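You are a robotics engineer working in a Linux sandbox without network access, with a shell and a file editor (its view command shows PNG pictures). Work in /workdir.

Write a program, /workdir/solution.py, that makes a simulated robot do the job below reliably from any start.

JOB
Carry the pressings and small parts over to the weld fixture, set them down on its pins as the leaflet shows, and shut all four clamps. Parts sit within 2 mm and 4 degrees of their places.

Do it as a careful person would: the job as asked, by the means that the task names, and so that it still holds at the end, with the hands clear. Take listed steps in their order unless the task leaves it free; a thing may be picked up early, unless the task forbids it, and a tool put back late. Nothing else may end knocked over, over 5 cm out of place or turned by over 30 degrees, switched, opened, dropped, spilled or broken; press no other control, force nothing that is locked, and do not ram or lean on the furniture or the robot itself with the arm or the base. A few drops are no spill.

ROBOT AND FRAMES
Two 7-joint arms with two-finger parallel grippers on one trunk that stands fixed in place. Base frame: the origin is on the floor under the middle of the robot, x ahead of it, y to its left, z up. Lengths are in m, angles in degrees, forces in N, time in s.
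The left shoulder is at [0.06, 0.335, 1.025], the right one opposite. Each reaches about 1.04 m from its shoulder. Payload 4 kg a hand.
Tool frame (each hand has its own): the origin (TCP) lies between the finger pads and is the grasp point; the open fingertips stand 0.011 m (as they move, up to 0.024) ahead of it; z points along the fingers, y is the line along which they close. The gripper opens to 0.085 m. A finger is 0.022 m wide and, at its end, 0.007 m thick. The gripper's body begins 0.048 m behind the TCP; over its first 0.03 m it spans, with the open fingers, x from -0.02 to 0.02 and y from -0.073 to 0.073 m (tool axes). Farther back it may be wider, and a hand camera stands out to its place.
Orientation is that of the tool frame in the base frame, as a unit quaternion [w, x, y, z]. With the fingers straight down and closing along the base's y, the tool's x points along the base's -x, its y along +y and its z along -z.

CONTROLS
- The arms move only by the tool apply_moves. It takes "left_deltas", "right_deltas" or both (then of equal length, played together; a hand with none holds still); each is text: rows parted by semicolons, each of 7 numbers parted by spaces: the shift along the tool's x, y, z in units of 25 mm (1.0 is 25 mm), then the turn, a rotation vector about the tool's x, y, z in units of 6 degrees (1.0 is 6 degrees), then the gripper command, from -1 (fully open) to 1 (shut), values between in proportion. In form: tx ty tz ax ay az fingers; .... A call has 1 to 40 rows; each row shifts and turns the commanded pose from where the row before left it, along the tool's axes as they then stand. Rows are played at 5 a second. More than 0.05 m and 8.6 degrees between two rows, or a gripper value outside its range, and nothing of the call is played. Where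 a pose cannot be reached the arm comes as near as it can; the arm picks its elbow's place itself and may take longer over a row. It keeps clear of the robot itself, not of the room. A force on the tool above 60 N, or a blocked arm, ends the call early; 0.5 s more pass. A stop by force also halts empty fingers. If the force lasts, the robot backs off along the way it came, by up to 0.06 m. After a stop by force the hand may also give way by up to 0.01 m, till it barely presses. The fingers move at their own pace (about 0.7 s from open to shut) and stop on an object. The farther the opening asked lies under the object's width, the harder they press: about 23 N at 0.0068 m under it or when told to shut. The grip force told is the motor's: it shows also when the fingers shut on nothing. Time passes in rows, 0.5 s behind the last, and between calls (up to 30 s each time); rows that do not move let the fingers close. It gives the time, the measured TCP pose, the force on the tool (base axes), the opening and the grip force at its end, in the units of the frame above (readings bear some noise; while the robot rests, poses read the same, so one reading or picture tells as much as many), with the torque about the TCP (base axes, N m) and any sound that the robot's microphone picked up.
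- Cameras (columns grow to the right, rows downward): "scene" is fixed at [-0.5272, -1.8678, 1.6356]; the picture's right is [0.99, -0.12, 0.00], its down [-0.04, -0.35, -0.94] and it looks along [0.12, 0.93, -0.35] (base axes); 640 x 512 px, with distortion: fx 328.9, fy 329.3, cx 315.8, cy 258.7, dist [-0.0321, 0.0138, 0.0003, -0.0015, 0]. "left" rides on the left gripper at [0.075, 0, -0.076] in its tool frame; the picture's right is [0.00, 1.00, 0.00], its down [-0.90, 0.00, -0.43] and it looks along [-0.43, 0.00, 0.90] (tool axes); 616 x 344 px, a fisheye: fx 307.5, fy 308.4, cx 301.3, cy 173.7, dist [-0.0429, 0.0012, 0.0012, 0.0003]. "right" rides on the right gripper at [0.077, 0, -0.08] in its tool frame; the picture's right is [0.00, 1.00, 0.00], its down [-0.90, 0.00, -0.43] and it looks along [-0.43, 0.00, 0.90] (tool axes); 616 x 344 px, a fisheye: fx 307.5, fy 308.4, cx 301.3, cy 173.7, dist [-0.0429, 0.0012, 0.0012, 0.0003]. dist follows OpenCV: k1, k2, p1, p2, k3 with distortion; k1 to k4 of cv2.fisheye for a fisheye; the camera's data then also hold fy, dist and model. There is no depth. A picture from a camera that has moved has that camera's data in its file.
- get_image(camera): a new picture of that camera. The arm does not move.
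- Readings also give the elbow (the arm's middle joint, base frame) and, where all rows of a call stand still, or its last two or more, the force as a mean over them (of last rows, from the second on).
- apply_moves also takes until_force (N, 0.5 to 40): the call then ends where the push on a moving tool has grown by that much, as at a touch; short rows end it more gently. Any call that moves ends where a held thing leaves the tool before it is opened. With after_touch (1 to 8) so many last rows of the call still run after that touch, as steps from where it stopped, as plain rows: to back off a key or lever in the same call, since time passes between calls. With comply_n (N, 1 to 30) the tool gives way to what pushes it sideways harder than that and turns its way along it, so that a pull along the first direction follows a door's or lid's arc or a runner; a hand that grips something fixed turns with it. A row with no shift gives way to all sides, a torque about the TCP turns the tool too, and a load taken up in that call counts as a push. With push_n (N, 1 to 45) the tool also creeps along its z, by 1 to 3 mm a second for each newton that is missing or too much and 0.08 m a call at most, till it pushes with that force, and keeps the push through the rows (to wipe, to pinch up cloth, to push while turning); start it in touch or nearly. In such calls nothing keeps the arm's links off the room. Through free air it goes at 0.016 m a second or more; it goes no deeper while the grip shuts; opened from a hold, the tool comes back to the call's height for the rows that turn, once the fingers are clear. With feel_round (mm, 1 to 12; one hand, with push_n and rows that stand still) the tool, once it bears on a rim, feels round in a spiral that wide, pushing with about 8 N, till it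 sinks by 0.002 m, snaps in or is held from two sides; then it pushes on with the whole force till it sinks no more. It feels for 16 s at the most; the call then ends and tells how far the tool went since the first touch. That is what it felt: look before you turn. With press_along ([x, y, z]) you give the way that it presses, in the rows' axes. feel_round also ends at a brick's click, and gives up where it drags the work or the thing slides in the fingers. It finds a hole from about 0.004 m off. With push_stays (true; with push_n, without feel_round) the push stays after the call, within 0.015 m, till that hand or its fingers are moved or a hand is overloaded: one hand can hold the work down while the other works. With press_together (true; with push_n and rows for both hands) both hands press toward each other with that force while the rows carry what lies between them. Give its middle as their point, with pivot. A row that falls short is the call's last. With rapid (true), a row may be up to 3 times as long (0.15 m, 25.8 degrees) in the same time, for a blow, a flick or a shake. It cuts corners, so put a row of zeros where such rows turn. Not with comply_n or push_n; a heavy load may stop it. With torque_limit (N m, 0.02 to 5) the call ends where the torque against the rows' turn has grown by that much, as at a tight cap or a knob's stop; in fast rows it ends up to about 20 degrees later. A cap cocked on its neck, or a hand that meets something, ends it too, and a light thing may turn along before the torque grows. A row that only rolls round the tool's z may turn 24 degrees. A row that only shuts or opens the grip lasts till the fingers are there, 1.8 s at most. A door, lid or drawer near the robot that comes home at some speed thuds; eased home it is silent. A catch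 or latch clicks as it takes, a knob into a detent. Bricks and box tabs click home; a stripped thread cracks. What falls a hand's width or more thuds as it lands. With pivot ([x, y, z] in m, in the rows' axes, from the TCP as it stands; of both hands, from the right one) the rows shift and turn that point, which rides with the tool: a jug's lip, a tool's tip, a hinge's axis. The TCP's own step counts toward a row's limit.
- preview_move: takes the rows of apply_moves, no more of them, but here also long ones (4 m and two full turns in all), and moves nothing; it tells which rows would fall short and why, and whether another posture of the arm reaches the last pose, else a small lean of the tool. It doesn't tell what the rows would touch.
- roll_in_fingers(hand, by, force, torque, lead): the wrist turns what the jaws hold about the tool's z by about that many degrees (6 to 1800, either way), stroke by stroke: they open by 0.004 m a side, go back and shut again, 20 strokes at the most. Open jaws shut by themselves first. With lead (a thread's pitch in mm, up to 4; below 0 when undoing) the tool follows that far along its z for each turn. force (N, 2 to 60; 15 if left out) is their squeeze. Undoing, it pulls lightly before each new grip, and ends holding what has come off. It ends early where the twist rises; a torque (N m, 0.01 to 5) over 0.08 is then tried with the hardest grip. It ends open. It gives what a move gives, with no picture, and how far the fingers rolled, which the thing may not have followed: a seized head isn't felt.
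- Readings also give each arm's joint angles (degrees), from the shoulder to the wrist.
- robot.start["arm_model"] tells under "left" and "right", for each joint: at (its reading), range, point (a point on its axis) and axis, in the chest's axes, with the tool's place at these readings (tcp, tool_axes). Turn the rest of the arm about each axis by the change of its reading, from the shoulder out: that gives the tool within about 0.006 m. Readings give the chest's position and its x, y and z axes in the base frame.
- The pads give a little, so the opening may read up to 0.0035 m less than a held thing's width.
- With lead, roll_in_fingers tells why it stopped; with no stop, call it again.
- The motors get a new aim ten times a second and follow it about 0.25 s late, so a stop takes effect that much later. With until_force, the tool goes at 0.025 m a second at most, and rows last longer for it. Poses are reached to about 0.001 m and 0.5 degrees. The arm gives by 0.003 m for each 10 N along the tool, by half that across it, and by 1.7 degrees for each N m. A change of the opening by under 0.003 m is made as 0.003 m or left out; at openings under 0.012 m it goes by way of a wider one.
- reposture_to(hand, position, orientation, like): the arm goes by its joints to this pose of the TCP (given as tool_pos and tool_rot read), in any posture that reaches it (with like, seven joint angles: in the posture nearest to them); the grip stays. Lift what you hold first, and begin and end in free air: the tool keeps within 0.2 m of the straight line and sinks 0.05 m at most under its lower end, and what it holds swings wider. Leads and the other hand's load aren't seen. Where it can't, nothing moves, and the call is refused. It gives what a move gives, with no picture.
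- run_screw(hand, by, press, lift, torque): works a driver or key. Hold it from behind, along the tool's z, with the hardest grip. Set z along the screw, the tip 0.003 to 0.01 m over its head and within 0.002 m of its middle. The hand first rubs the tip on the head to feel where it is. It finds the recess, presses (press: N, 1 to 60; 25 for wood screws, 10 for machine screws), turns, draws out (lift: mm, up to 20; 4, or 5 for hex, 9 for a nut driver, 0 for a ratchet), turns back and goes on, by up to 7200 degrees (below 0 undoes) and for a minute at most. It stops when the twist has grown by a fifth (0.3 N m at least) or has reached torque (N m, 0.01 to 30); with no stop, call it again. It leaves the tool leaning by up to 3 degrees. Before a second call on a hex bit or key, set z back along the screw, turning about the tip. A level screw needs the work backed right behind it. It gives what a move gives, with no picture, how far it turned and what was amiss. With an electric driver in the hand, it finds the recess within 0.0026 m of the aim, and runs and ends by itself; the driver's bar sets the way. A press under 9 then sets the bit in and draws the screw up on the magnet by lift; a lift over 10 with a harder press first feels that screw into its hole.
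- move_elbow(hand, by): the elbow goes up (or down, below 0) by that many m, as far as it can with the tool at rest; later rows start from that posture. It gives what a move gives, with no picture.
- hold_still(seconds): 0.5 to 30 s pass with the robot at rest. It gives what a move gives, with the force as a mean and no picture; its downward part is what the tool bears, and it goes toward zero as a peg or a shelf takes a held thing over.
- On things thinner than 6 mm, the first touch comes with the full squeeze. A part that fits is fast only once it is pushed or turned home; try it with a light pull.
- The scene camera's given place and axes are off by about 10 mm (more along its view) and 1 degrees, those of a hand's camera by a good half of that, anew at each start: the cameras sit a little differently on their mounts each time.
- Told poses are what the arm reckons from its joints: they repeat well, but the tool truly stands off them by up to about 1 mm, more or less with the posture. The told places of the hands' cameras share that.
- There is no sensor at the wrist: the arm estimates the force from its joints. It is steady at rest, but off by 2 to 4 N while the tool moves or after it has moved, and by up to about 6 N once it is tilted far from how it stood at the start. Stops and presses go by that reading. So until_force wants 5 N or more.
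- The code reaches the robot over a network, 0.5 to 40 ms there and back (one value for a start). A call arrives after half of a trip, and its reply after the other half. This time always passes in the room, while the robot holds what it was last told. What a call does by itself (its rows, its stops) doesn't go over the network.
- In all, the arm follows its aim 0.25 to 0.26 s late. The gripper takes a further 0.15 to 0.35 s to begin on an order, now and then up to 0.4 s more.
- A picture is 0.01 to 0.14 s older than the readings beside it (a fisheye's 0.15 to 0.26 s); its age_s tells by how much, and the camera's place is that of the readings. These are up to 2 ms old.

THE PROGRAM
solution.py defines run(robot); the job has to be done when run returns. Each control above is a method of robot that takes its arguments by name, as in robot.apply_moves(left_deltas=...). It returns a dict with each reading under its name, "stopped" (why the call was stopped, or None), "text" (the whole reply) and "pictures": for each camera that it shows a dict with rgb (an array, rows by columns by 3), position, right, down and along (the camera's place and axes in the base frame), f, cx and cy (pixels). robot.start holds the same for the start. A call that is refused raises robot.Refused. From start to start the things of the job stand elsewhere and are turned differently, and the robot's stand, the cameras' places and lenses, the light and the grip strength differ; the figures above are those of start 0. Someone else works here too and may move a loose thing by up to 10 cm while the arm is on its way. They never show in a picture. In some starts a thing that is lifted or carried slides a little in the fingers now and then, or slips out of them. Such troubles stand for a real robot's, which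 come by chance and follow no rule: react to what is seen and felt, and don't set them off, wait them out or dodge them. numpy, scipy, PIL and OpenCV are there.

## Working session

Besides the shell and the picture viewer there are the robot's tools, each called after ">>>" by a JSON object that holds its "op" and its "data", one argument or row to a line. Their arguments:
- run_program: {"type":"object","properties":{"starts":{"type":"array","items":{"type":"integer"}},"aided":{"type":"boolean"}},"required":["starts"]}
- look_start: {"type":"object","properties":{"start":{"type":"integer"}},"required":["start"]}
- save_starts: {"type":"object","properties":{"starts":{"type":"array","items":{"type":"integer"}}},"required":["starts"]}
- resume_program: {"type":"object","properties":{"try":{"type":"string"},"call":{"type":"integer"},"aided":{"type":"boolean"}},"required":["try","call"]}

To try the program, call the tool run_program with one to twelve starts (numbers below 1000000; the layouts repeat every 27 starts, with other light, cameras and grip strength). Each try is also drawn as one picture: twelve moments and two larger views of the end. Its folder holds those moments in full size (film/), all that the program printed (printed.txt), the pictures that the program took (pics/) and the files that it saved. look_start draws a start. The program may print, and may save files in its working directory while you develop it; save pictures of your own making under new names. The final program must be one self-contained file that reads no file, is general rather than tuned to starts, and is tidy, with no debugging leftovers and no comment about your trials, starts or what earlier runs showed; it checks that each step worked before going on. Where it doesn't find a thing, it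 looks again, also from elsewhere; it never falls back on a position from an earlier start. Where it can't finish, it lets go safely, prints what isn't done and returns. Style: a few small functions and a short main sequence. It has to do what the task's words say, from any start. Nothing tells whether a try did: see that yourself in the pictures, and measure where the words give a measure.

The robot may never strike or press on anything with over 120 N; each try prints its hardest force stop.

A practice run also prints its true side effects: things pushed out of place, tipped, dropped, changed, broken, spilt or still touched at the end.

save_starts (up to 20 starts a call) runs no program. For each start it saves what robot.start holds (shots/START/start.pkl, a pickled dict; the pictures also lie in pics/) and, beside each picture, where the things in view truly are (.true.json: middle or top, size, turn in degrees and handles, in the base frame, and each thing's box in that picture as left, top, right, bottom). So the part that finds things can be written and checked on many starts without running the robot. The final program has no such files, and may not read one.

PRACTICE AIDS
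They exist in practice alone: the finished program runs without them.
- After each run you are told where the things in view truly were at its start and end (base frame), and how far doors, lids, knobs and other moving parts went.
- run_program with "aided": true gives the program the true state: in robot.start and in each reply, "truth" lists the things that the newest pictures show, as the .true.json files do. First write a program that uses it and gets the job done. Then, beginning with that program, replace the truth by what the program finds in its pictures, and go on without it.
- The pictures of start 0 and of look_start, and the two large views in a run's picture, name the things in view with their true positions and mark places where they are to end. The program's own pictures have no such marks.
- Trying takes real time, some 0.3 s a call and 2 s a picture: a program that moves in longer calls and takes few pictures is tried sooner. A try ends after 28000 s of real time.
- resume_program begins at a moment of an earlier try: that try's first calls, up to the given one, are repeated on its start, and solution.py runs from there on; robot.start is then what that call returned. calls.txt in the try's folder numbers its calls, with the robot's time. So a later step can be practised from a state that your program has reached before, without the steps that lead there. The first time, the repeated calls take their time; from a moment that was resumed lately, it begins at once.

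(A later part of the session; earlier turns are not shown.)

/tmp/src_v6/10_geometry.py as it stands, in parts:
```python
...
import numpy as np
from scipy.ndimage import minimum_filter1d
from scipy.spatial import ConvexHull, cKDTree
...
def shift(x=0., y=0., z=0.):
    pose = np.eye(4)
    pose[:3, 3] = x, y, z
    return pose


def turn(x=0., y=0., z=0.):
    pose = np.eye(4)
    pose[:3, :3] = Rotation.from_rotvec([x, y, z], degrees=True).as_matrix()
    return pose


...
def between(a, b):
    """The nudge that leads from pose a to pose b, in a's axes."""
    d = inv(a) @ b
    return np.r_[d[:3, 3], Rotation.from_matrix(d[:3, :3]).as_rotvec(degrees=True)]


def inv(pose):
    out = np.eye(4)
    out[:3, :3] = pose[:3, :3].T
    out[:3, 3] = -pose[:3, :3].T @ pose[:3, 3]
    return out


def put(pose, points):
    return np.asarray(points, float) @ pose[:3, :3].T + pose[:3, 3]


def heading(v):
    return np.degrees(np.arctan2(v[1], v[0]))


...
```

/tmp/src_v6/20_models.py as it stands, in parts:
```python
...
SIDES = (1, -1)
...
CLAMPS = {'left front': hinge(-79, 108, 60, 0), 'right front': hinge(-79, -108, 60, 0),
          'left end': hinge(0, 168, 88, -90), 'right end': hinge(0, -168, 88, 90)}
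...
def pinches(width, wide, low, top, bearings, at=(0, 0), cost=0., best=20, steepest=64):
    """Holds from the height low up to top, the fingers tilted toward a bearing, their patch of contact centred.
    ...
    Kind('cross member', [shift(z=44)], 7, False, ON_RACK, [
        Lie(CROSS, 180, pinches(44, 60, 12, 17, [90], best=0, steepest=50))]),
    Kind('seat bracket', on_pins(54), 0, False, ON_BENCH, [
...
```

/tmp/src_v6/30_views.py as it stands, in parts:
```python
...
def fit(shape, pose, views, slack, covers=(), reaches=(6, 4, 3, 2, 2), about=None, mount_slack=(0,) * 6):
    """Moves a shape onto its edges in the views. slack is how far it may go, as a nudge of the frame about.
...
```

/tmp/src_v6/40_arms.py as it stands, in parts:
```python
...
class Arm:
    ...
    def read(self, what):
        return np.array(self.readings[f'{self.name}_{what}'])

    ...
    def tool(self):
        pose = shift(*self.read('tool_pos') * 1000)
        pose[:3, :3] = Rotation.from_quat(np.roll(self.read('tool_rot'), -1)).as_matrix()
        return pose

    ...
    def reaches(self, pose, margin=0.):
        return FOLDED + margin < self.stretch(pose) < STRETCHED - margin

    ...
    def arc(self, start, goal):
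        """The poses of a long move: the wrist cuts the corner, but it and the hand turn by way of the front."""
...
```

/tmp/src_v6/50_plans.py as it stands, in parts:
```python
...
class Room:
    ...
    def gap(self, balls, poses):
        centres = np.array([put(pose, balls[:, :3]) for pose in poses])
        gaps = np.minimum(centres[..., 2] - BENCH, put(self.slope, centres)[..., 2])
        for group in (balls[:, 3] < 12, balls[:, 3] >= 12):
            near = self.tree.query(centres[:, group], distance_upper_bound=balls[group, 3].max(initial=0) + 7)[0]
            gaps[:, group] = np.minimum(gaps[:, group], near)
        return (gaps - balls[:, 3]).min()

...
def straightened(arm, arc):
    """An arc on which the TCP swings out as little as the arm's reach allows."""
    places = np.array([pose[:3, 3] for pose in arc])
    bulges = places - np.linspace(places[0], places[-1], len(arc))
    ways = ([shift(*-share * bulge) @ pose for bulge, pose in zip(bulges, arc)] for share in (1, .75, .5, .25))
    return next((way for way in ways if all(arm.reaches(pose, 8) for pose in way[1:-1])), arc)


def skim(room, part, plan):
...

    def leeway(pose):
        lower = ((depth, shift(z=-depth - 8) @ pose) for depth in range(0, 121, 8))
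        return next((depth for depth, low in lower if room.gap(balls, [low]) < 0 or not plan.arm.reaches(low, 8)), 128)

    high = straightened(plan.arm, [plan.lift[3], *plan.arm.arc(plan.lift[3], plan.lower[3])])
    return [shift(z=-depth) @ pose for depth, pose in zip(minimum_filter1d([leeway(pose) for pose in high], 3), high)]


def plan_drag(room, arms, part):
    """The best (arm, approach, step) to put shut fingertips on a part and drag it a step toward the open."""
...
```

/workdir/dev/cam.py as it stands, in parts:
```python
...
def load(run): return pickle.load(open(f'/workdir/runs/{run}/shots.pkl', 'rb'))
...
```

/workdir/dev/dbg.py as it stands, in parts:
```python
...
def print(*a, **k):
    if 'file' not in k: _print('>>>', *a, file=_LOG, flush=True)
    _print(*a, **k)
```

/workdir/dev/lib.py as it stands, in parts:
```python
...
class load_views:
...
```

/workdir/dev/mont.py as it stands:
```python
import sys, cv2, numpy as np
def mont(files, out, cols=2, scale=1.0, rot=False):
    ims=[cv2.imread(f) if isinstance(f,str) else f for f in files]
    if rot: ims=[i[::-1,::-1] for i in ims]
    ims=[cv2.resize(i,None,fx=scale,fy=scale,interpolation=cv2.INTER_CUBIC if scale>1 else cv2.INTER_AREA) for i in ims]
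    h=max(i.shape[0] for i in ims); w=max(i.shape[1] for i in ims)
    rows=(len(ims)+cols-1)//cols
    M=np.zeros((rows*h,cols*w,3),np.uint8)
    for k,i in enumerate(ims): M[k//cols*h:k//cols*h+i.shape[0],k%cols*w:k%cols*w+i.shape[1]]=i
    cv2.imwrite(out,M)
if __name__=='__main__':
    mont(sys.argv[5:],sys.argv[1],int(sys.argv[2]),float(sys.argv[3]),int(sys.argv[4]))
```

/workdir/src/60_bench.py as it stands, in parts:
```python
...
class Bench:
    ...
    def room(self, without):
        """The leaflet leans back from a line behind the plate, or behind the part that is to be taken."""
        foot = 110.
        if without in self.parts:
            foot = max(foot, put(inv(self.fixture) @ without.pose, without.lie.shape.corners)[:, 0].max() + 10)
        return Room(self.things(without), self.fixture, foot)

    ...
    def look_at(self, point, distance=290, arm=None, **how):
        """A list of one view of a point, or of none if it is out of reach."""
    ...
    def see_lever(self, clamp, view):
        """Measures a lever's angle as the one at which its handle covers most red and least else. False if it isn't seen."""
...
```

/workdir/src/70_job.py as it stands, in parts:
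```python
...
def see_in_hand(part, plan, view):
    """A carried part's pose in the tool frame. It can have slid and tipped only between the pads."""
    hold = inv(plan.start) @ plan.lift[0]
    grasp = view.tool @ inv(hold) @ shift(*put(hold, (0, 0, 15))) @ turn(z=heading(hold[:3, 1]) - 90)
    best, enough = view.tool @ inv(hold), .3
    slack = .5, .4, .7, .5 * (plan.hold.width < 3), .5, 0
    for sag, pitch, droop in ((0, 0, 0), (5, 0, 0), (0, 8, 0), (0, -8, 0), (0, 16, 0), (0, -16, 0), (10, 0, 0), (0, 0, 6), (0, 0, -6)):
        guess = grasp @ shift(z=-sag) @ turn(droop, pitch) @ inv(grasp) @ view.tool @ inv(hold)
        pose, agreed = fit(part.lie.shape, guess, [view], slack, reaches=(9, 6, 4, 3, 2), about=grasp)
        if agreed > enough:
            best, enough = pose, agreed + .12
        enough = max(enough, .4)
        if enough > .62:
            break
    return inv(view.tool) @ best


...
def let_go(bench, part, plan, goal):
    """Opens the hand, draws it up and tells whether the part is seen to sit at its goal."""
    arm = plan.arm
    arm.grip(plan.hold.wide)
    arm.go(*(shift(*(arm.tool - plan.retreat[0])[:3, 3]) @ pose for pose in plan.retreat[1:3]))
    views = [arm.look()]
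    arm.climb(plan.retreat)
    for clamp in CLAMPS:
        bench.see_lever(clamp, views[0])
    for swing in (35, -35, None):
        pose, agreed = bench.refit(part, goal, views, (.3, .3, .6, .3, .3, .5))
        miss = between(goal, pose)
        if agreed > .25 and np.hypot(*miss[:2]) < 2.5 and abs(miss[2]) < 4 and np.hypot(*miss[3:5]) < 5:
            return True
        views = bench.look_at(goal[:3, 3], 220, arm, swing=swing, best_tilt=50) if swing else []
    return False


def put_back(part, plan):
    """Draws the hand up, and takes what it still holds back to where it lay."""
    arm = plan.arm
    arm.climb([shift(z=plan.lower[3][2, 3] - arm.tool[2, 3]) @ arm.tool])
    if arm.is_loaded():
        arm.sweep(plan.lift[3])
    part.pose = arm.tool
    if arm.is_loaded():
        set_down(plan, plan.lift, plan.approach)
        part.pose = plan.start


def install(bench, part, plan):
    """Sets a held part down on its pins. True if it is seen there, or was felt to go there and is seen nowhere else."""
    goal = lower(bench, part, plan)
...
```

View /tmp/m.png

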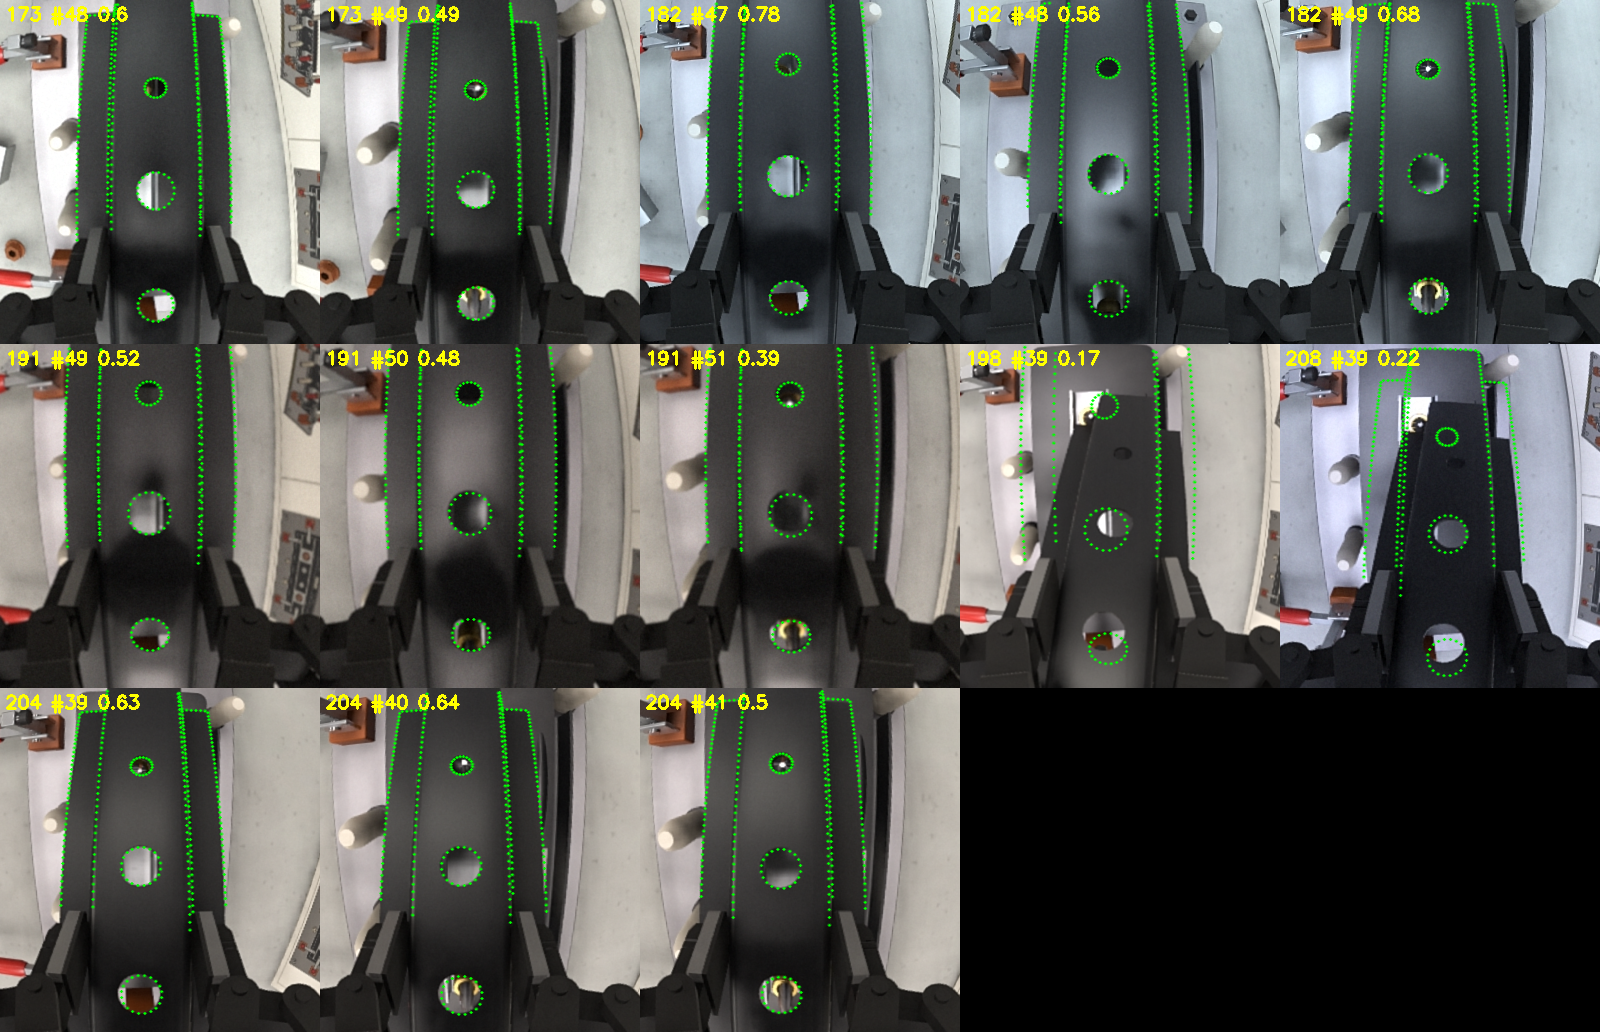

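```bash
cd /workdir; cp -r src /tmp/src_v7; python3 - <<'EOF'
import re
def sub(f,a,b):
    s=open(f).read(); assert s.count(a)==1,(f,a,s.count(a)); open(f,'w').write(s.replace(a,b))
sub('src/20_models.py',"pinches(44, 60, 12, 17, [90], best=0, steepest=50)","pinches(44, 60, 12, 13, [90], best=0, steepest=50)")
sub('src/50_plans.py','''    def leeway(pose):
        lower = ((depth, shift(z=-depth - 8) @ pose) for depth in range(0, 121, 8))
        return next((depth for depth, low in lower if room.gap(balls, [low]) < 0 or not plan.arm.reaches(low, 8)), 128)

    high = straightened(plan.arm, [plan.lift[3], *plan.arm.arc(plan.lift[3], plan.lower[3])])
    return [shift(z=-depth) @ pose for depth, pose in zip(minimum_filter1d([leeway(pose) for pose in high], 3), high)]
''','''    def leeway(pose):
        """The least and the most that a pose may be raised."""
        rises = [z for z in range(40, -129, -8) if z == 0 or plan.arm.reaches(shift(z=z) @ pose, 8)]
        return next((z for z, lower in zip(rises, rises[1:]) if room.gap(balls, [shift(z=lower) @ pose]) < 0), rises[-1]), rises[0]

    level = straightened(plan.arm, [plan.lift[3], *plan.arm.arc(plan.lift[3], plan.lower[3])])
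    least, most = np.transpose([leeway(pose) for pose in level])
    return [shift(z=z) @ pose for z, pose in zip(np.minimum(maximum_filter1d(least, 3), most), level)]
''')
sub('src/10_geometry.py',"minimum_filter1d","maximum_filter1d")
sub('src/70_job.py','''    for sag, pitch, droop in ((0, 0, 0), (5, 0, 0), (0, 8, 0), (0, -8, 0), (0, 16, 0), (0, -16, 0), (10, 0, 0), (0, 0, 6), (0, 0, -6)):
''','''    pitched = [(pitch / 4, s * pitch, 0) for pitch in (8, 16, 24, 32) if pitch < part.lie.shape.size / 2 for s in SIDES]
    for sag, pitch, droop in ((0, 0, 0), (5, 0, 0), *pitched, (10, 0, 0), (0, 0, 6), (0, 0, -6)):
''')
sub('src/70_job.py','''    for clamp in CLAMPS:
        bench.see_lever(clamp, views[0])
''','''    bench.see_levers(views)
''')
sub('src/70_job.py','''def put_back(part, plan):
    """Draws the hand up, and takes what it still holds back to where it lay."""''','''def put_back(bench, part, plan):
    """Draws the hand up, takes what it still holds back to where it lay, and looks whether a lever was knocked."""''')
sub('src/70_job.py','''        part.pose = plan.start


def install''','''        part.pose = plan.start
    bench.see_levers(bench.look_at(put(bench.fixture, (0, 0, 40)), arm=arm))


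def install''')
s=open('src/70_job.py').read().replace("put_back(part, plan)","put_back(bench, part, plan)"); open('src/70_job.py','w').write(s)
s=open('src/60_bench.py').read()+'''
    def see_levers(self, views):
        for view in views:
            for clamp in CLAMPS:
                self.see_lever(clamp, view)
'''
open('src/60_bench.py','w').write(s)
EOF
cat dev/mock.py | head -70
```

```text
"""A crude kinematic stand-in for the robot, with a ray-cast picture: for testing the program's logic offline.
usage: mock.py start [fault ...]"""
import sys, os, pickle, glob, json
os.makedirs(f'/workdir/runs/mock{sys.argv[1]}', exist_ok=True); os.chdir(f'/workdir/runs/mock{sys.argv[1]}')
exec(open('/workdir/dev/lib.py').read()); exec(open('/workdir/dev/dbg.py').read()); exec(open('/workdir/dev/' + os.environ['EXP']).read() if 'EXP' in os.environ else '')
S = int(sys.argv[1]); FAULTS = [f.split(':') for f in sys.argv[2:]]
start = pickle.load(open(f'/workdir/shots/{S}/start.pkl', 'rb')); F, TP = truth(S); K = {k.name: k for k in KINDS}
PIC = start['pictures']['left']; rng = np.random.default_rng(S)
u = np.stack(np.meshgrid(np.arange(616), np.arange(344)), -1); fl = (u - (PIC['cx'], PIC['cy'])) / (PIC['f'], PIC['fy']); be = an = np.linalg.norm(fl, axis=-1, keepdims=True) + 1e-9
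for _ in range(6): an = be / np.polyval(np.r_[PIC['dist'][::-1], 1], an ** 2)
RAYS = np.concatenate([np.sin(an) * fl / be, np.cos(an)], -1).astype(np.float32)
COL = {'floor pressing': (60, 60, 62), 'cross member': (75, 75, 80), 'channel': (225, 225, 230), 'seat bracket': (225, 225, 230), 'crush tube': (200, 165, 70), 'weld nut': (200, 110, 60)}
class Refused(Exception): pass
class Mock:
    Refused = Refused
    def __init__(s):
        s.tool = {h: tool_of(start, h) for h in ('left', 'right')}; s.w = {'left': 85., 'right': 85.}; s.clock = 0
        s.parts = [[K[k], P.copy(), None] for k, P in TP]; s.lev = dict.fromkeys(CLAMPS, 95.); s.holdlev = None; s.count = {}
        s.mount = {h: rng.normal(size=6) * [4, 4, 8, .4, .4, .4] for h in s.w}; s.start = s.readings()
    def readings(s):
        r = dict(clock=s.clock, stopped=None, text='')
        for h, T in s.tool.items():
            r.update({h + '_tool_pos': list(T[:3, 3] / 1000), h + '_tool_rot': list(np.roll(Rotation.from_matrix(T[:3, :3]).as_quat(), 1)), h + '_width': s.w[h] / 1000, h + '_contact_force': [0, 0, 0], h + '_joint angles': [0] * 7, h + '_elbow': [0, 0, 1.3]})
        return r
    def settle(s, p):
        kind, P = p[0], p[1]; L = inv(F) @ P
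        for seat in kind.seats:
            if np.linalg.norm((L - seat)[:2, 3]) < 4 and L[2, 2] > .9: p[1] = F @ seat @ turn(z=heading(L[:3, 0])); return
        pts = kind.lies[0].shape.corners; hull = ConvexHull(pts); com = {'weld nut': (0, 0, 5.7), 'seat bracket': (0, 0, 15.5), 'channel': (0, 0, 4.8)}.get(kind.name, pts.mean(0)); up = P[2, :3].copy(); d = pts - com
        for it in range(4000):
            low = d[(d @ up).argmin()]; g = low - up * (low @ up); up += g / 20 * (.004 if it < 3500 else .0005); up /= np.linalg.norm(up)
        up = -hull.equations[(hull.equations[:, :3] @ up).argmin(), :3]
        w = P[:3, :3] @ up; ax = np.cross(w, (0, 0, 1)); c = put(P, kind.lies[0].shape.corners.mean(0))
        P = shift(*c) @ turn(*np.degrees(ax * np.arcsin(min(1, np.linalg.norm(ax))) / (np.linalg.norm(ax) + 1e-9))) @ shift(*-c) @ P
        l = put(inv(F), c); z = 24 if kind.rests is ON_RACK and 320 < abs(l[1]) < 450 and abs(l[0]) < 90 else 0
        if -101 < l[0] < 91 and abs(l[1]) < 189: z = 44 if -50 < l[0] < 60 and abs(l[1]) < 140 and any(q[0].name == 'floor pressing' and q is not p and np.linalg.norm((q[1] - F)[:2, 3]) < 5 for q in s.parts) else 16
        p[1] = shift(z=BENCH + z - put(P, kind.lies[0].shape.corners)[:, 2].min()) @ P
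    def faults(s, h):
        for f in list(FAULTS):
            for p in s.parts:
                if f[1] not in p[0].name or f not in FAULTS: continue
                l = put(inv(F), p[1][:3, 3]); v = np.array([float(x) for x in f[2].split(',')] + [0] * 6)[:6]
                if f[0] == 'move' and p[2] is None and l[2] < 35 and np.linalg.norm(s.tool[h][:3, 3] - p[1][:3, 3]) < float(f[3]) and s.w[h] < 80:
                    p[1] = shift(*F[:3, :3] @ v[:3]) @ p[1] @ turn(*v[3:]); s.settle(p); FAULTS.remove(f); _say('FAULT', f)
                if f[0] in ('drop', 'slide') and p[2] is not None and (l[2] > 90 if f[3] == 'lift' else np.hypot(l[0], l[1]) < float(f[3])):
                    c = p[0].lies[0].shape.corners.mean(0); p[1] = shift(*F[:3, :3] @ v[:3]) @ p[1] @ shift(*c) @ turn(*v[3:]) @ shift(*-c); FAULTS.remove(f); _say('FAULT', f)
                    if f[0] == 'drop': p[2] = None; s.settle(p)
                    else: p[2] = (h, inv(s.tool[h]) @ p[1], p[2][2])
    def step(s, h, T, asked):
        s.tool[h] = T; s.clock += .2; held = [p for p in s.parts if p[2] and p[2][0] == h]
        for p in held:
            p[1] = T @ p[2][1]
            if asked > p[2][2] + 1: p[2] = None; s.settle(p)
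        tip = put(T, (0, 0, 12))
        if s.holdlev and asked < 17: l = put(inv(F @ CLAMPS[s.holdlev]), tip); s.lev[s.holdlev] = np.clip(np.degrees(np.arctan2(-l[0], l[2])), 0, 95); s.w[h] = 17; return
        s.holdlev = None
        if not any(p[2] and p[2][0] == h for p in s.parts) and asked < s.w[h] - .5:
            for p in s.parts:
                q = put(inv(T) @ p[1], p[0].lies[0].shape.skin); q = q[(abs(q[:, 0]) < 11) & (q[:, 2] < 23) & (q[:, 2] > -15) & (abs(q[:, 1]) < s.w[h] / 2)]
                if len(q) and np.ptp(q[:, 1]) > asked: p[2] = (h, shift(y=-(q[:, 1].max() + q[:, 1].min()) / 2) @ inv(T) @ p[1], np.ptp(q[:, 1]))
            for c, a in s.lev.items():
                if asked < 17 and np.linalg.norm(put(F @ lever_pose(c, a), (0, 0, 70)) - tip) < 12: s.holdlev = c
        s.w[h] = max([asked] + [p[2][2] for p in s.parts if p[2] and p[2][0] == h]); s.faults(h)
    def apply_moves(s, left_deltas=None, right_deltas=None, **o):
        h = 'left' if left_deltas else 'right'; rows = np.array([r.split() for r in (left_deltas or right_deltas).split(';')], float); assert len(rows) <= 40
        for r in rows:
            assert np.linalg.norm(r[:3]) <= 2 and np.linalg.norm(r[3:6]) * 6 <= 8.6 and abs(r[6]) <= 1, r
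            T = s.tool[h] @ nudge(r[:6] * (25, 25, 25, 6, 6, 6))
            if not 255 < Arm(None, h, start).stretch(T) < 735: _say('MOCK out of reach'); break
            s.step(h, T, (1 - r[6]) * 42.5)
```

```bash
cd /workdir; sed -i 's/ for pitch in (8, 16, 24, 32) if pitch < part.lie.shape.size \/ 2 for s in SIDES\]/ for pitch in (8, 16, 24, 32) for s in SIDES]/' src/70_job.py; cat > dev/t33.py <<'EOF'
import sys,re,types; sys.path.insert(0,'dev')
from lib import *
def fits(run):
    out=[]
    with open(f'runs/{run}/fits.pkl','rb') as f:
        while True:
            try: out.append(pickle.load(f))
            except EOFError: return out
N=types.SimpleNamespace; n=0
for d in sorted(glob.glob('runs/02[%s]_*'%sys.argv[1])):
    run=d[5:]; V=load_views(run)
    for name,who,ns,nom,old,q in fits(run):
        if who!='held': continue
        v=V[ns[0]]; shape=globals()[name]
        plan=N(start=nom,lift=[v.tool],hold=N(width=v.opening if v.opening>3 else 2))
        new=v.tool@see_in_hand(N(lie=N(shape=shape)),plan,v); n+=1
        dd=between(old,new)
        if np.abs(dd).max()>1.5 or np.abs(between(nom,new)[3:]).max()>7: print(run,ns[0],name,'old',between(nom,old).round(1),'new',between(nom,new).round(1),flush=True)
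print(n)
EOF
(python3 dev/t33.py 45 > /tmp/a.txt & python3 dev/t33.py 67 > /tmp/b.txt; wait); cat /tmp/a.txt /tmp/b.txt
```

```text
024_start161 20 FLOOR old [ 1.4 -3.5 -1.7 -8.4 -1.3 -0.1] new [  1.3  -4.6  -3.9 -16.2  -1.   -0.1]
024_start161 52 BRACKET old [-0.8 -2.6 -1.9 -7.8  0.   0. ] new [-0.8 -2.8 -2.6 -7.7  0.   0. ]
024_start161 54 BRACKET old [-0.6 -2.7 -1.9 -7.8  0.   0. ] new [-0.6 -2.9 -2.7 -7.6  0.  -0. ]
024_start164 53 BRACKET old [-4.   0.3 -1.  -0.   7.7 -0. ] new [ 2.3 -0.5 -1.3  0.  -7.3 -0. ]
024_start166 27 CHANNEL old [-0.  -1.8  3.  -6.6  0.  -0. ] new [-0.   1.   0.2  0.5 -0.   0. ]
024_start171 32 TUBE old [-7.4  0.5  1.  -0.  16.   0. ] new [-8.3  0.6 -2.6 -0.  16.1 -0. ]
025_start173 48 CROSS old [-0. -0.  0. -0. -0. -0.] new [ -0.5  -5.5  -1.9 -21.3   0.    0. ]
025_start173 49 CROSS old [ 0.  0.  0.  0. -0. -0.] new [ -0.4  -6.5  -2.9 -23.4   0.    0. ]
025_start175 50 BRACKET old [ 0.4 -0.5  0.4 -0.  -0.   0. ] new [ 0.6 -3.8 -0.2 -8.1  0.   0. ]
025_start175 55 NUT old [ 0.3  0.3  0.3  0.1 -0.1  0. ] new [-3.7 -2.  -2.9 -7.9 13.7 -0. ]
025_start181 40 CROSS old [ 0.3 -0.7 -3.3 -2.2  0.  -0. ] new [ 0.2 -2.  -1.5 -6.5  0.  -0. ]
025_start181 44 BRACKET old [-0.7  1.3  0.4 -0.2  0.   0. ] new [-1.4 -2.8 -1.3 -7.6  0.  -0. ]
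025_start181 45 BRACKET old [-0.5  0.9 -0.2 -0.4 -0.   0. ] new [-0.9 -2.9 -1.8 -7.5  0.  -0. ]
025_start182 47 CROSS old [  0.3  -4.8  -2.5 -17.    0.    0. ] new [  0.2  -4.5  -4.3 -15.8   0.    0. ]
025_start182 48 CROSS old [-0. -0. -0.  0.  0.  0.] new [  0.6  -5.3  -5.3 -17.5   0.    0. ]
025_start182 49 CROSS old [  0.2  -6.4  -1.1 -17.5   0.    0. ] new [  0.1  -5.9  -5.8 -16.6   0.   -0. ]
025_start184 46 BRACKET old [-0.6  0.2  0.6  0.2  0.  -0. ] new [ -0.5  -7.9  -1.4 -15.8  -0.   -0. ]
464
026_start188 46 BRACKET old [ 0.6 -2.6 -1.1 -7.3  0.   0. ] new [ 2.7  1.5  0.7 -0.2 -6.   0. ]
026_start190 30 TUBE old [-0.  0. -0.  0. -0.  0.] new [ 16.7  -0.5  -2.4   0.  -32.3  -0. ]
026_start191 49 CROSS old [-0.4 -1.6 -4.6 -9.2  0.   0. ] new [-0.4 -1.7 -5.  -9.1  0.   0. ]
027_start200 52 BRACKET old [ -0.   -6.2   0.3 -15.6  -0.   -0. ] new [ 0.2  0.8  0.1 -0.1 -0.  -0. ]
027_start201 67 BRACKET old [ 0.4  1.  -2.3  0.9 -0.   0. ] new [  0.3  -6.7  -1.  -16.6   0.   -0. ]
027_start204 39 CROSS old [ 0. -0.  0. -0. -0.  0.] new [ -0.3  -7.7  -3.1 -29.4   0.    0. ]
027_start204 40 CROSS old [-0. -0.  0.  0. -0.  0.] new [  0.   -7.4  -2.5 -29.2   0.    0. ]
027_start204 41 CROSS old [ 0.  0.  0. -0.  0.  0.] new [  0.   -7.2  -3.7 -24.9   0.    0. ]
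027_start204 42 CROSS old [-0.  0.  0.  0. -0.  0.] new [ -0.1  -6.1  -3.4 -23.1   0.    0. ]
027_start204 43 CROSS old [ 0. -0.  0.  0. -0. -0.] new [  0.1  -5.9  -3.5 -23.    0.   -0. ]
027_start204 44 CROSS old [ 0. -0.  0. -0. -0. -0.] new [  0.2  -5.9  -3.9 -16.9   0.   -0. ]
027_start204 54 CROSS old [ 0. -0.  0. -0. -0.  0.] new [ -0.3  -7.6  -5.5 -24.5   0.   -0. ]
027_start204 55 CROSS old [ 0. -0.  0. -0. -0.  0.] new [ -0.1  -7.5  -6.1 -24.9   0.    0. ]
027_start204 57 CROSS old [ 0.  0.  0. -0.  0. -0.] new [  0.3  -7.1  -6.  -24.4   0.   -0. ]
027_start204 75 CROSS old [ -0.8  -4.3   1.4 -13.8   0.    0. ] new [ -0.8  -4.   -0.2 -13.2   0.    0. ]
027_start204 76 CROSS old [ -0.6  -3.4  -1.9 -10.3   0.   -0. ] new [-0.7 -3.2 -2.8 -9.9  0.  -0. ]
027_start204 77 CROSS old [ -0.8  -4.2   1.8 -14.    0.    0. ] new [ -0.9  -4.   -0.  -13.3   0.    0. ]
027_start204 78 CROSS old [ 0.  0.  0.  0. -0. -0.] new [ -0.7  -7.6  -0.  -26.9   0.   -0. ]
027_start204 79 CROSS old [ 0.  0.  0. -0.  0. -0.] new [ -0.9  -7.9   0.1 -27.2   0.   -0. ]
027_start204 80 CROSS old [  0.8  -5.7  -1.8 -11.1   0.    0. ] new [  0.6  -5.2  -3.6 -10.9   0.    0. ]
027_start204 81 CROSS old [  0.4  -5.8   1.5 -16.9   0.   -0. ] new [  0.4  -5.4  -0.7 -16.3   0.   -0. ]
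027_start204 82 CROSS old [  0.8  -6.1   2.1 -17.2   0.   -0. ] new [  0.6  -5.6  -0.5 -16.5   0.   -0. ]
027_start204 92 CROSS old [ 0.  0.  0. -0.  0. -0.] new [  0.5  -7.5  -4.6 -24.2   0.   -0. ]
027_start204 93 CROSS old [ 0.  0.  0.  0. -0. -0.] new [  0.6  -7.7  -4.9 -24.2   0.    0. ]
027_start204 94 CROSS old [ 0.  0.  0.  0. -0. -0.] new [ -0.2  -7.9  -6.1 -25.    0.   -0. ]
027_start204 95 CROSS old [ 0.  0.  0.  0.  0. -0.] new [  0.7  -6.6  -4.8 -23.7   0.    0. ]
027_start204 96 CROSS old [ 0.  0.  0.  0. -0. -0.] new [  0.4  -7.3  -6.1 -24.5   0.   -0. ]
027_start206 60 BRACKET old [-0.9  4.5  0.1  7.2  0.  -0. ] new [-0.4  1.5 -2.2  0.6  0.  -0. ]
027_start207 72 BRACKET old [ 0.8  0.1  0.6  0.  -1.5 -0. ] new [ 3.7  0.2 -1.3  0.  -9.3 -0. ]
476
```

```bash
cd /workdir; cat > dev/t34.py <<'EOF'
import sys,re,types; sys.path.insert(0,'dev')
from lib import *
def fits(run):
    out=[]
    with open(f'runs/{run}/fits.pkl','rb') as f:
        while True:
            try: out.append(pickle.load(f))
            except EOFError: return out
G=[(0,0,0),(5,0,0)]+[(p/4,s*p,0) for p in (8,16,24,32) for s in SIDES]+[(10,0,0),(0,0,6),(0,0,-6)]
rows=[]
for d in sorted(glob.glob('runs/02[%s]_*'%sys.argv[1])):
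    run=d[5:]; V=load_views(run)
    for name,who,ns,nom,old,q in fits(run):
        if who!='held': continue
        v=V[ns[0]]; shape=globals()[name]; hold=inv(nom)@v.tool
        grasp=nom@shift(*put(hold,(0,0,15)))@turn(z=heading(hold[:3,1])-90); res=[]
        for sag,pitch,droop in G:
            guess=grasp@shift(z=-sag)@turn(droop,pitch)@inv(grasp)@nom
            pose,q=fit(shape,guess,[v],(.5,.4,.7,.5*(v.opening<3),.5,0),reaches=(9,6,4,3,2),about=grasp)
            res.append((q,pose))
            if len(res)==1 and q>.6: break
        rows.append((run,ns[0],name,nom,res))
pickle.dump(rows,open('/tmp/inhand%s.pkl'%sys.argv[1],'wb'))
EOF
(python3 dev/t34.py 45 & python3 dev/t34.py 67; wait); python3 - <<'EOF'
import sys; sys.path.insert(0,'/workdir/dev')
from lib import *
rows=pickle.load(open('/tmp/inhand45.pkl','rb'))+pickle.load(open('/tmp/inhand67.pkl','rb'))
for name in ('FLOOR','CHANNEL','TUBE','CROSS','BRACKET','NUT'):
    q=np.array([r[4][0][0] for r in rows if r[2]==name]); print(name,len(q),np.nanpercentile(q,[2,10,25,50,75]).round(2),np.isnan(q).sum())
for run,n,name,nom,res in rows:
    q=np.nan_to_num([r[0] for r in res])
    if q[0]<.5 and q.max()>max(q[0]+.1,.38) and run[-3:]!='204': print(run[-3:],n,name,' '.join('%2.0f'%(100*x) for x in q),between(nom,res[q.argmax()][1]).round(1))
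EOF
```

```text
FLOOR 105 [0.16 0.48 0.62 0.74 0.82] 0
CHANNEL 121 [0.29 0.33 0.37 0.43 0.49] 0
TUBE 193 [0.53 0.58 0.65 0.71 0.77] 2
CROSS 142 [0.09 0.18 0.39 0.58 0.64] 0
BRACKET 196 [0.34 0.42 0.5  0.58 0.67] 0
NUT 183 [0.46 0.55 0.6  0.66 0.74] 0
161 20 FLOOR 18 20 24  9 40  8 19  9 15 12 18 19 39 [  1.3  -4.6  -3.9 -16.2  -1.   -0.1]
161 25 CHANNEL 30 35 42 15  8 22  6 12  6 11 16 63 40 [ 1.7 -0.6  0.6 -0.3 -6.   0. ]
161 26 CHANNEL 30 34 22 17 20 21  6 13  6 12 16 63 53 [ 1.3 -0.5  0.9 -0.2 -6.   0. ]
161 52 BRACKET 42 46 40 60 10 62  6 25  6 27 42 27 50 [ -0.5  -6.4  -2.6 -16.1   0.    0. ]
161 54 BRACKET 48 45 35 62 16 60 10 25 10 26 37 38 50 [-0.6 -2.9 -2.7 -7.6  0.  -0. ]
162 32 CHANNEL 41 23 53 22 17 15 11 16  7  9 24 23 42 [ 0.5  1.  -5.   6.1 -0.  -0. ]
162 91 NUT 22 85 44 68 18  0  8  0 14  0  0 36 19 [-0.1  0.  -5.2 -0.   0.   0. ]
162 92 NUT 19 81 16  0  9  0  2  0 27  0  0 21 18 [ 0.  -0.3 -5.3 -0.   0.1  0. ]
164 24 CHANNEL 38 53 44 18 16 17 17 22 13 10 21 43 47 [-0.6  0.8 -4.3  0.8 -0.  -0. ]
164 53 BRACKET 31 34 43 52 40 46 22 52 24 33 37 51 39 [-4.4  0.3 -1.9 -0.   8.  -0. ]
164 59 BRACKET 42 54 24 44 25 47  9 31  4  3 33 44 48 [ 0.3 -1.3 -2.1 -0.5  0.   0. ]
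164 60 BRACKET 40 54 25 41 28 48  7 31  4  3 31 46 45 [ 0.5 -1.4 -2.3 -0.6  0.  -0. ]
164 65 NUT 49 47 54 40 24 50 31 34  9 35 22 59 50 [ 0.3 -1.4  0.3 -5.2 -3.   0. ]
165 21 CHANNEL 41 23 12 20 28 27 28 18 17 15 28 46 56 [-2.3 -0.7  1.5  0.1  6.   0. ]
165 22 CHANNEL 38 26 11 21  9 30 18 13 23 20 26 57 57 [-2.  -0.6  1.6 -0.   6.  -0. ]
165 23 CHANNEL 40 40 17 24 13 27 17 17 21 20 27 54 52 [ 2.  -0.6  1.4  0.1 -6.  -0. ]
166 19 FLOOR 48 71 34 10 17  9 17 13 16 15 59 40 36 [ 0.9 -1.6 -6.5  0.1 -1.3  0. ]
166 20 FLOOR 49 73 19 31 19  9 15 10 16 16 58 22 34 [ 0.9 -1.8 -6.4  0.  -1.2  0. ]
166 26 CHANNEL 24 42 15 59 32 30 10 26 12 13 49 24 32 [-0.2 -1.8  1.9 -6.3  0.  -0. ]
166 27 CHANNEL 49 21 22 60 28 30 20 26 18 12 43 40 38 [-0.  -1.5  1.8 -6.2  0.  -0. ]
168 40 CROSS 29 21 15 32  9 29  1 14  7  8 63 28 22 [  0.7   0.8 -11.4  -0.6   0.    0. ]
168 41 CROSS 22 33 10 30  9 23  3 19  7 10 56 23 19 [  0.8   0.5 -11.4  -0.5   0.   -0. ]
169 24 CHANNEL 29 24 15 16  8 20  6 10  7  9 14 49 58 [-1.6 -0.4  1.6  0.2  6.   0. ]
169 26 CHANNEL 33 21 14 24 24 18  7 10  8  9 15 59 54 [ 1.4  0.3 -0.4  0.2 -6.  -0. ]
170 24 CHANNEL 45 46 10 22 35 27 13 20 12 12 19 38 63 [-2.  -0.5  1.4 -0.5  6.  -0. ]
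171 25 CHANNEL 31 28 19 27 34 26 11 20  5 10 16 69 51 [ 1.6 -0.2  1.1  0.1 -6.  -0. ]
171 32 TUBE 50 60 40 27 43 70 34 68 22 70 20 39 22 [-8.3  0.6 -2.6 -0.  16.1 -0. ]
172 24 CHANNEL 37 39 15 29 28 20 16 14 16 10 22 52 54 [-2.3  0.5  0.7  0.2  6.   0. ]
172 26 CHANNEL 42 49 31 30 14 23 24 17 13 11 24 51 54 [-2.   0.3  0.7  0.2  6.   0. ]
173 19 FLOOR 35 58 16 16 17 11 15 10 16 10 33 10 40 [ 1.7  0.5 -7.7  1.2 -1.7  0. ]
173 20 FLOOR 32 25 21 13 10  9  7 11  9 10 51 17 55 [ 2.8  1.1 -7.6  1.4 -5.8 -0.1]
173 21 FLOOR 31 30 26  9  9  8  7  9  9 11 50 15 46 [  1.8  -0.  -12.    0.4  -1.7   0. ]
173 25 CHANNEL 40 39  9 24 27 29 31 22 21 13 31 38 64 [-1.9 -0.7  0.9 -0.7  6.  -0. ]
173 27 CHANNEL 38 32 30 31 12 27 27 18 29 13 31 45 59 [-1.9 -0.6  1.  -0.5  6.  -0. ]
173 48 CROSS 19 19 15 23 11 38 12 59  6 12 13 18 17 [ -0.5  -5.5  -1.9 -21.3   0.    0. ]
173 49 CROSS 15 26 11 22 12 39 11 49  9 31 24 28 17 [ -0.4  -6.5  -2.9 -23.4   0.    0. ]
173 72 BRACKET 40 55 38 37 28 51 13 30  5 27 30 47 39 [-0.2 -0.9 -2.5 -0.9  0.   0. ]
175 24 CHANNEL 45 48 21 20 26 19 15 14 10 10 18 28 63 [-1.6 -0.5  0.3 -0.3  6.  -0. ]
175 25 CHANNEL 49 54 33 22 10 18 11 15  8 11 19 38 63 [-1.7 -0.6  0.2 -0.5  6.  -0. ]
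175 50 BRACKET 50 51 40 64 28 46 26 24 11 25 37 56 47 [ 0.6 -3.8 -0.2 -8.1  0.   0. ]
175 55 NUT 47 40 48 37 23 61 37 50 22 39 45 55 32 [-3.7 -2.  -2.9 -7.9 13.7  0. ]
176 24 CHANNEL 33 39 10 12 15 15 14  9 12  9 23 51 47 [ 2.4 -0.9  2.3 -0.4 -6.   0. ]
176 25 CHANNEL 28 32 20 15 13 15 14  8  9  8 31 53 39 [ 2.7 -1.1  2.2 -0.5 -6.   0. ]
177 24 CHANNEL 30 38 38 23 18 24 15 11 22  9 19 53 46 [ 2.4 -0.5  1.3  0.  -6.  -0. ]
177 25 CHANNEL 37 39 20 25 20 23 10 11 15  9 21 43 50 [-1.  -0.5  1.3  0.1  6.   0. ]
177 56 NUT 43 50 42 26 20 47 30 45 17 45 52 61 39 [ 0.6 -1.   0.2 -5.2 -3.  -0. ]
178 16 FLOOR 48 35 25 15 15  7 13  4 12  3 50 16 65 [ 1.7 -0.3 -7.4  0.9 -6.2 -0. ]
178 17 FLOOR 48 41 25  8 13  6  9  3  7  5 26  6 60 [ 3.2 -0.4 -5.6  0.7 -6.  -0. ]
178 22 CHANNEL 33 26 28 26 13 21  9 17 12 19 18 55 48 [ 1.4  0.3  2.6  1.4 -6.  -0.1]
178 23 CHANNEL 37 22 27 24 11 23 10 15 12 14 18 54 45 [ 1.6  0.3  2.4  1.4 -6.  -0.1]
178 48 BRACKET 38 55 42 46 16 47  6 27  7  5 40 46 37 [-0.4 -1.3 -2.1 -0.8  0.   0. ]
178 49 BRACKET 33 56 32 46 18 40  8 28  8  8 35 48 37 [-0.4 -1.4 -2.3 -0.8  0.   0. ]
179 22 CHANNEL 35 29 18 21 34 17 11 12 10 13 21 46 38 [ 2.7 -0.2  1.5  0.1 -6.  -0. ]
180 24 CHANNEL 34 33 19 19 33 28  9 27 13 11 40 45 62 [-1.6 -0.9  1.4 -0.1  6.  -0. ]
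180 25 CHANNEL 45 40 22 26 19 28 17 20  8 10 25 46 59 [-1.7 -0.7  1.2 -0.1  6.  -0. ]
181 24 CHANNEL 40 36 22 24 12 19 17 12 10  9 16 43 52 [-2.  -0.4 -0.1 -0.4  6.  -0. ]
181 40 CROSS 49 50 19 62 12 22 12 14  4 13 41 31 28 [ 0.2 -2.  -1.5 -6.5  0.  -0. ]
181 44 BRACKET 41 41 36 55  9 52 11 13  6 11 26 36 48 [-1.4 -2.8 -1.3 -7.6  0.  -0. ]
181 45 BRACKET 37 41 35 50  9 52 10 19  5 12 24 39 44 [ -0.6  -6.7  -2.5 -15.7   0.   -0. ]
182 31 CHANNEL 44 22 34 22 12 17 10 13  9 12 23 62 54 [ 2.2 -0.4  2.4  0.4 -6.  -0. ]
182 33 CHANNEL 44 58 33 32 20 18 10 14 13 12 20 59 55 [ 2.2 -0.4  2.5  0.5 -6.  -0. ]
182 47 CROSS  7 24 13 44  9 78  8 34 10  9 22 13 21 [  0.2  -4.5  -4.3 -15.8   0.    0. ]
182 48 CROSS 11 19 11 25  9 53  9 59 10 18 17  9 10 [  0.3  -6.2  -2.1 -22.2   0.    0. ]
182 49 CROSS 19 24 14 24 13 50  8 54 10 32 20 15 15 [  0.2  -6.4  -3.8 -22.4   0.    0. ]
183 24 CHANNEL 34 38 21 23  9 22  8 14  9 14 36 45 37 [ 1.9 -0.1  1.8 -0.6 -6.   0. ]
184 41 BRACKET 41 66 25 69 27 41 18 29  2 27 56 34 54 [-0.4 -4.1 -3.  -8.   0.   0. ]
184 42 BRACKET 49 73 35 80 30 51 21 34  3 33 59 39 67 [-0.7 -3.9 -2.8 -8.   0.   0. ]
184 46 BRACKET 43 54 29 44 22 55  4 30  2  3 32 39 38 [ -0.5  -7.9  -1.4 -15.8  -0.   -0. ]
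185 25 CHANNEL 38 26 37 19 12 13  7 10  4  8 25 53 33 [ 2.1  0.2  3.   0.4 -6.  -0. ]
185 45 BRACKET 45 69 42 58 36 53 21 37 24 31 50 44 43 [ 0.3  0.6 -4.8 -0.  -0.  -0. ]
185 47 BRACKET 43 65 38 59 39 48 27 42 16 38 46 48 46 [ 0.1  0.6 -4.4  0.   0.3 -0. ]
186 32 CHANNEL 40 21 30 18 13 13  7 12  6  8 18 50 42 [ 1.2  0.1  2.4  0.6 -6.  -0. ]
186 47 CROSS 37 55 18 33  4 14  8  9  5 10 56 25 11 [ 0.1  0.2 -6.5  0.5  0.   0. ]
188 25 CHANNEL 30 36 23 20 11 20  7 14  7 11 39 35 66 [-1.5 -0.5  0.3 -0.1  6.  -0. ]
188 26 CHANNEL 32 27 19 18 11 20  8 14  7 19 28 38 69 [-1.1 -0.3 -0.1 -0.1  6.  -0. ]
188 46 BRACKET 32 34 25 42  7 34  5 21  3  3 21 45 35 [ 2.7  1.5  0.7 -0.2 -6.   0. ]
188 47 BRACKET 23 18 27 37  9 29  7 16  5  2 19 42 41 [ 2.9  1.3  0.7 -0.3 -6.   0. ]
188 54 BRACKET 42 66 43 74 29 57 21 47  5 36 42 83 57 [ 3.   0.  -0.7 -0.7 -6.   0. ]
189 24 CHANNEL 46 31 36 21 10 25  7 11  7  9 19 55 56 [-1.5 -0.5 -0.6 -0.3  6.  -0. ]
190 30 TUBE  0  0  0  0  0  0  0  0 67  0  0  0  0 [ 16.7  -0.5  -2.4   0.  -32.3  -0. ]
191 49 CROSS  9 26 10 48  6 29  4  7  6  7 34  9 12 [-0.4 -1.7 -5.  -9.1  0.  -0. ]
191 50 CROSS 10 26 11 35 10 39  6 13  7 11 27 16 13 [ -0.3  -2.9  -2.  -14.4   0.   -0. ]
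193 24 CHANNEL 38 50 39 28 18 29 21 11 14 11 50 48 66 [-2.4 -0.2  0.3 -0.3  6.  -0. ]
193 25 CHANNEL 39 47 32 24 33 28 14 13 16 12 53 38 66 [-2.6 -0.2  0.2 -0.7  6.  -0. ]
193 26 CHANNEL 39 52 20 23 22 28 13 11 12 12 19 50 65 [-2.3 -0.2  0.3 -0.3  6.  -0. ]
195 24 CHANNEL 33 43 38 27 16 23 14  8 10  8 19 38 61 [-2.8 -0.4  1.3 -0.5  6.  -0. ]
195 25 CHANNEL 35 34 20 26 18 25 14 18 13 10 17 27 67 [-2.5 -0.5  0.6 -0.2  6.  -0. ]
196 24 CHANNEL 49 21 37 21 14 16  6 12  6 11 23 62 55 [ 1.3 -0.3  1.   0.  -6.  -0. ]
196 25 CHANNEL 35 20 13 24 22 16 18 21 25 18 24 63 51 [ 0.8 -0.4  0.9  0.1 -6.  -0. ]
196 40 CROSS 47 60 19 16  6 11  9  9 10  5 23 27 35 [-1.  -0.7 -1.3  0.2 -0.  -0. ]
197 25 CHANNEL 40 14 29 27 10 14  9 21  6  9 18 46 58 [-1.9 -0.1  1.1  0.2  6.   0. ]
198 24 CHANNEL 44 43 12 18 31 27 10 18 12 12 20 56 54 [ 2.6 -0.2  0.4 -0.  -6.   0. ]
198 25 CHANNEL 38 50 23 19 22 27 22 15 23 12 20 62 47 [ 2.5 -0.3  0.4 -0.2 -6.   0. ]
199 24 CHANNEL 49 55 14 24 12 19 14 16 15 12 25 62 49 [ 1.7  0.1  0.7  0.3 -6.  -0. ]
200 25 CHANNEL 27 49 30 27 11 18  9 13  7  9 19 49 59 [-1.3 -0.2  0.3  0.2  6.   0. ]
200 26 CHANNEL 50 46 33 27 11 17  9 14  7  9 18 49 62 [-1.6 -0.1  0.4  0.4  6.   0. ]
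200 47 BRACKET 40 51 36 42 15 20  3 12  6  2 24 49 37 [ 0.5 -1.6 -1.4 -1.1  0.  -0. ]
200 54 BRACKET 40 44 22 38 18 50  8 28  5  3 26 43 30 [ -0.7  -7.2  -1.6 -16.4  -0.   -0. ]
201 25 CHANNEL 41 58 38 25 11 26 15 18 12 11 27 48 65 [-1.4  0.1  1.1  0.1  6.   0. ]
201 67 BRACKET 41 45 36 43 30 53 10 29 11 23 52 35 39 [  0.3  -6.7  -1.  -16.6   0.   -0. ]
202 24 CHANNEL 44 25 25 17 17 14 19 19 17 13 24 56 37 [ 2.1 -0.1  1.1 -0.3 -6.   0. ]
202 25 CHANNEL 45 24 34 23 16 15 21 19 16 13 25 60 33 [ 2.   0.   0.8 -0.1 -6.   0. ]
203 25 CHANNEL 32 39 18 21  8 26 27 18 22 23 40 69 57 [ 1.4 -0.3  1.1 -0.2 -6.   0. ]
203 26 CHANNEL 45 34 28 23 11 24 19 17 24 23 39 69 46 [ 1.7 -0.3  0.8 -0.2 -6.   0. ]
203 46 BRACKET 42 59 42 74 34 66 29 48 12 45 56 34 70 [-0.6 -3.4 -2.3 -8.   0.   0. ]
203 47 BRACKET 45 62 37 72 30 64 30 50 12 46 47 30 70 [-0.8 -3.4 -2.4 -8.   0.   0. ]
205 16 FLOOR 39 56 21 18 11 14  8  8 14  7 59 23 75 [ 0.9 -0.5 -6.4  0.8 -6.  -0. ]
205 22 CHANNEL 30 37 15 17 13 19 11 17 10 15 36 49 41 [ 1.5  0.3  1.6  0.4 -6.  -0. ]
205 24 CHANNEL 36 37 16 16  8 18  9 17 11 16 34 49 42 [ 1.4  0.3  1.8  0.5 -6.  -0. ]
206 16 FLOOR 11 58 16 14 13 10 10  5  8  6 61 16 44 [  1.7  -0.6 -10.9   1.   -0.8   0. ]
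206 25 CHANNEL 41 46 27 21 11 21  8 12  5 12 28 47 57 [-2.5 -0.1  0.1 -0.3  6.  -0. ]
206 26 CHANNEL 42 44 20 21 21 21 15 12 10 19 27 50 53 [-2.2 -0.2 -0.1 -0.4  6.  -0. ]
206 27 CHANNEL 41 44 13 27 26 19 21 13 12 16 30 48 54 [-2.3 -0.2 -0.  -0.4  6.  -0. ]
206 58 BRACKET 46 48 55 51 36 55  9 36 10 15 39 56 25 [ 1.8  1.5 -1.7  0.2 -6.  -0. ]
206 59 BRACKET 42 28 51 45 36 24  9 35 11 14 30 55 28 [ 1.6  1.4 -1.5  0.2 -6.  -0. ]
206 64 NUT 44 56 41 35 20 32 28 38 25 33 51 44 41 [ 0.4 -0.  -5.   0.  -0.  -0. ]
207 32 CHANNEL 38 28 37 18 17 14 10 12  8  8 26 69 21 [ 2.2 -0.1  1.7 -0.1 -6.   0. ]
207 33 CHANNEL 34 41 33 22 17 14 16 11  9  9 24 71 34 [ 2.1  0.3  1.4  0.  -6.  -0. ]
207 67 BRACKET 49 62 52 76 61 76 45 31 30 18 47 55 52 [-2.  -0.3 -1.6 -0.   6.6 -0. ]
207 68 BRACKET 39 61 47 70 60 67 42 35 31 25 46 43 35 [-2.2 -0.7 -0.9 -0.   6.4 -0. ]
207 72 BRACKET 48 48 62 49 38 40 29 46 25 32 39 48 54 [ 3.7  0.2 -1.3  0.  -9.3  0. ]
208 24 CHANNEL 36 42 14 18 14 19 16 11 10 10 23 41 54 [-2.  -0.4  1.3  0.2  6.   0. ]
208 25 CHANNEL 38 46 22 23 28 17 17 12 12 10 21 37 53 [-2.2 -0.4  1.1  0.1  6.   0. ]
```

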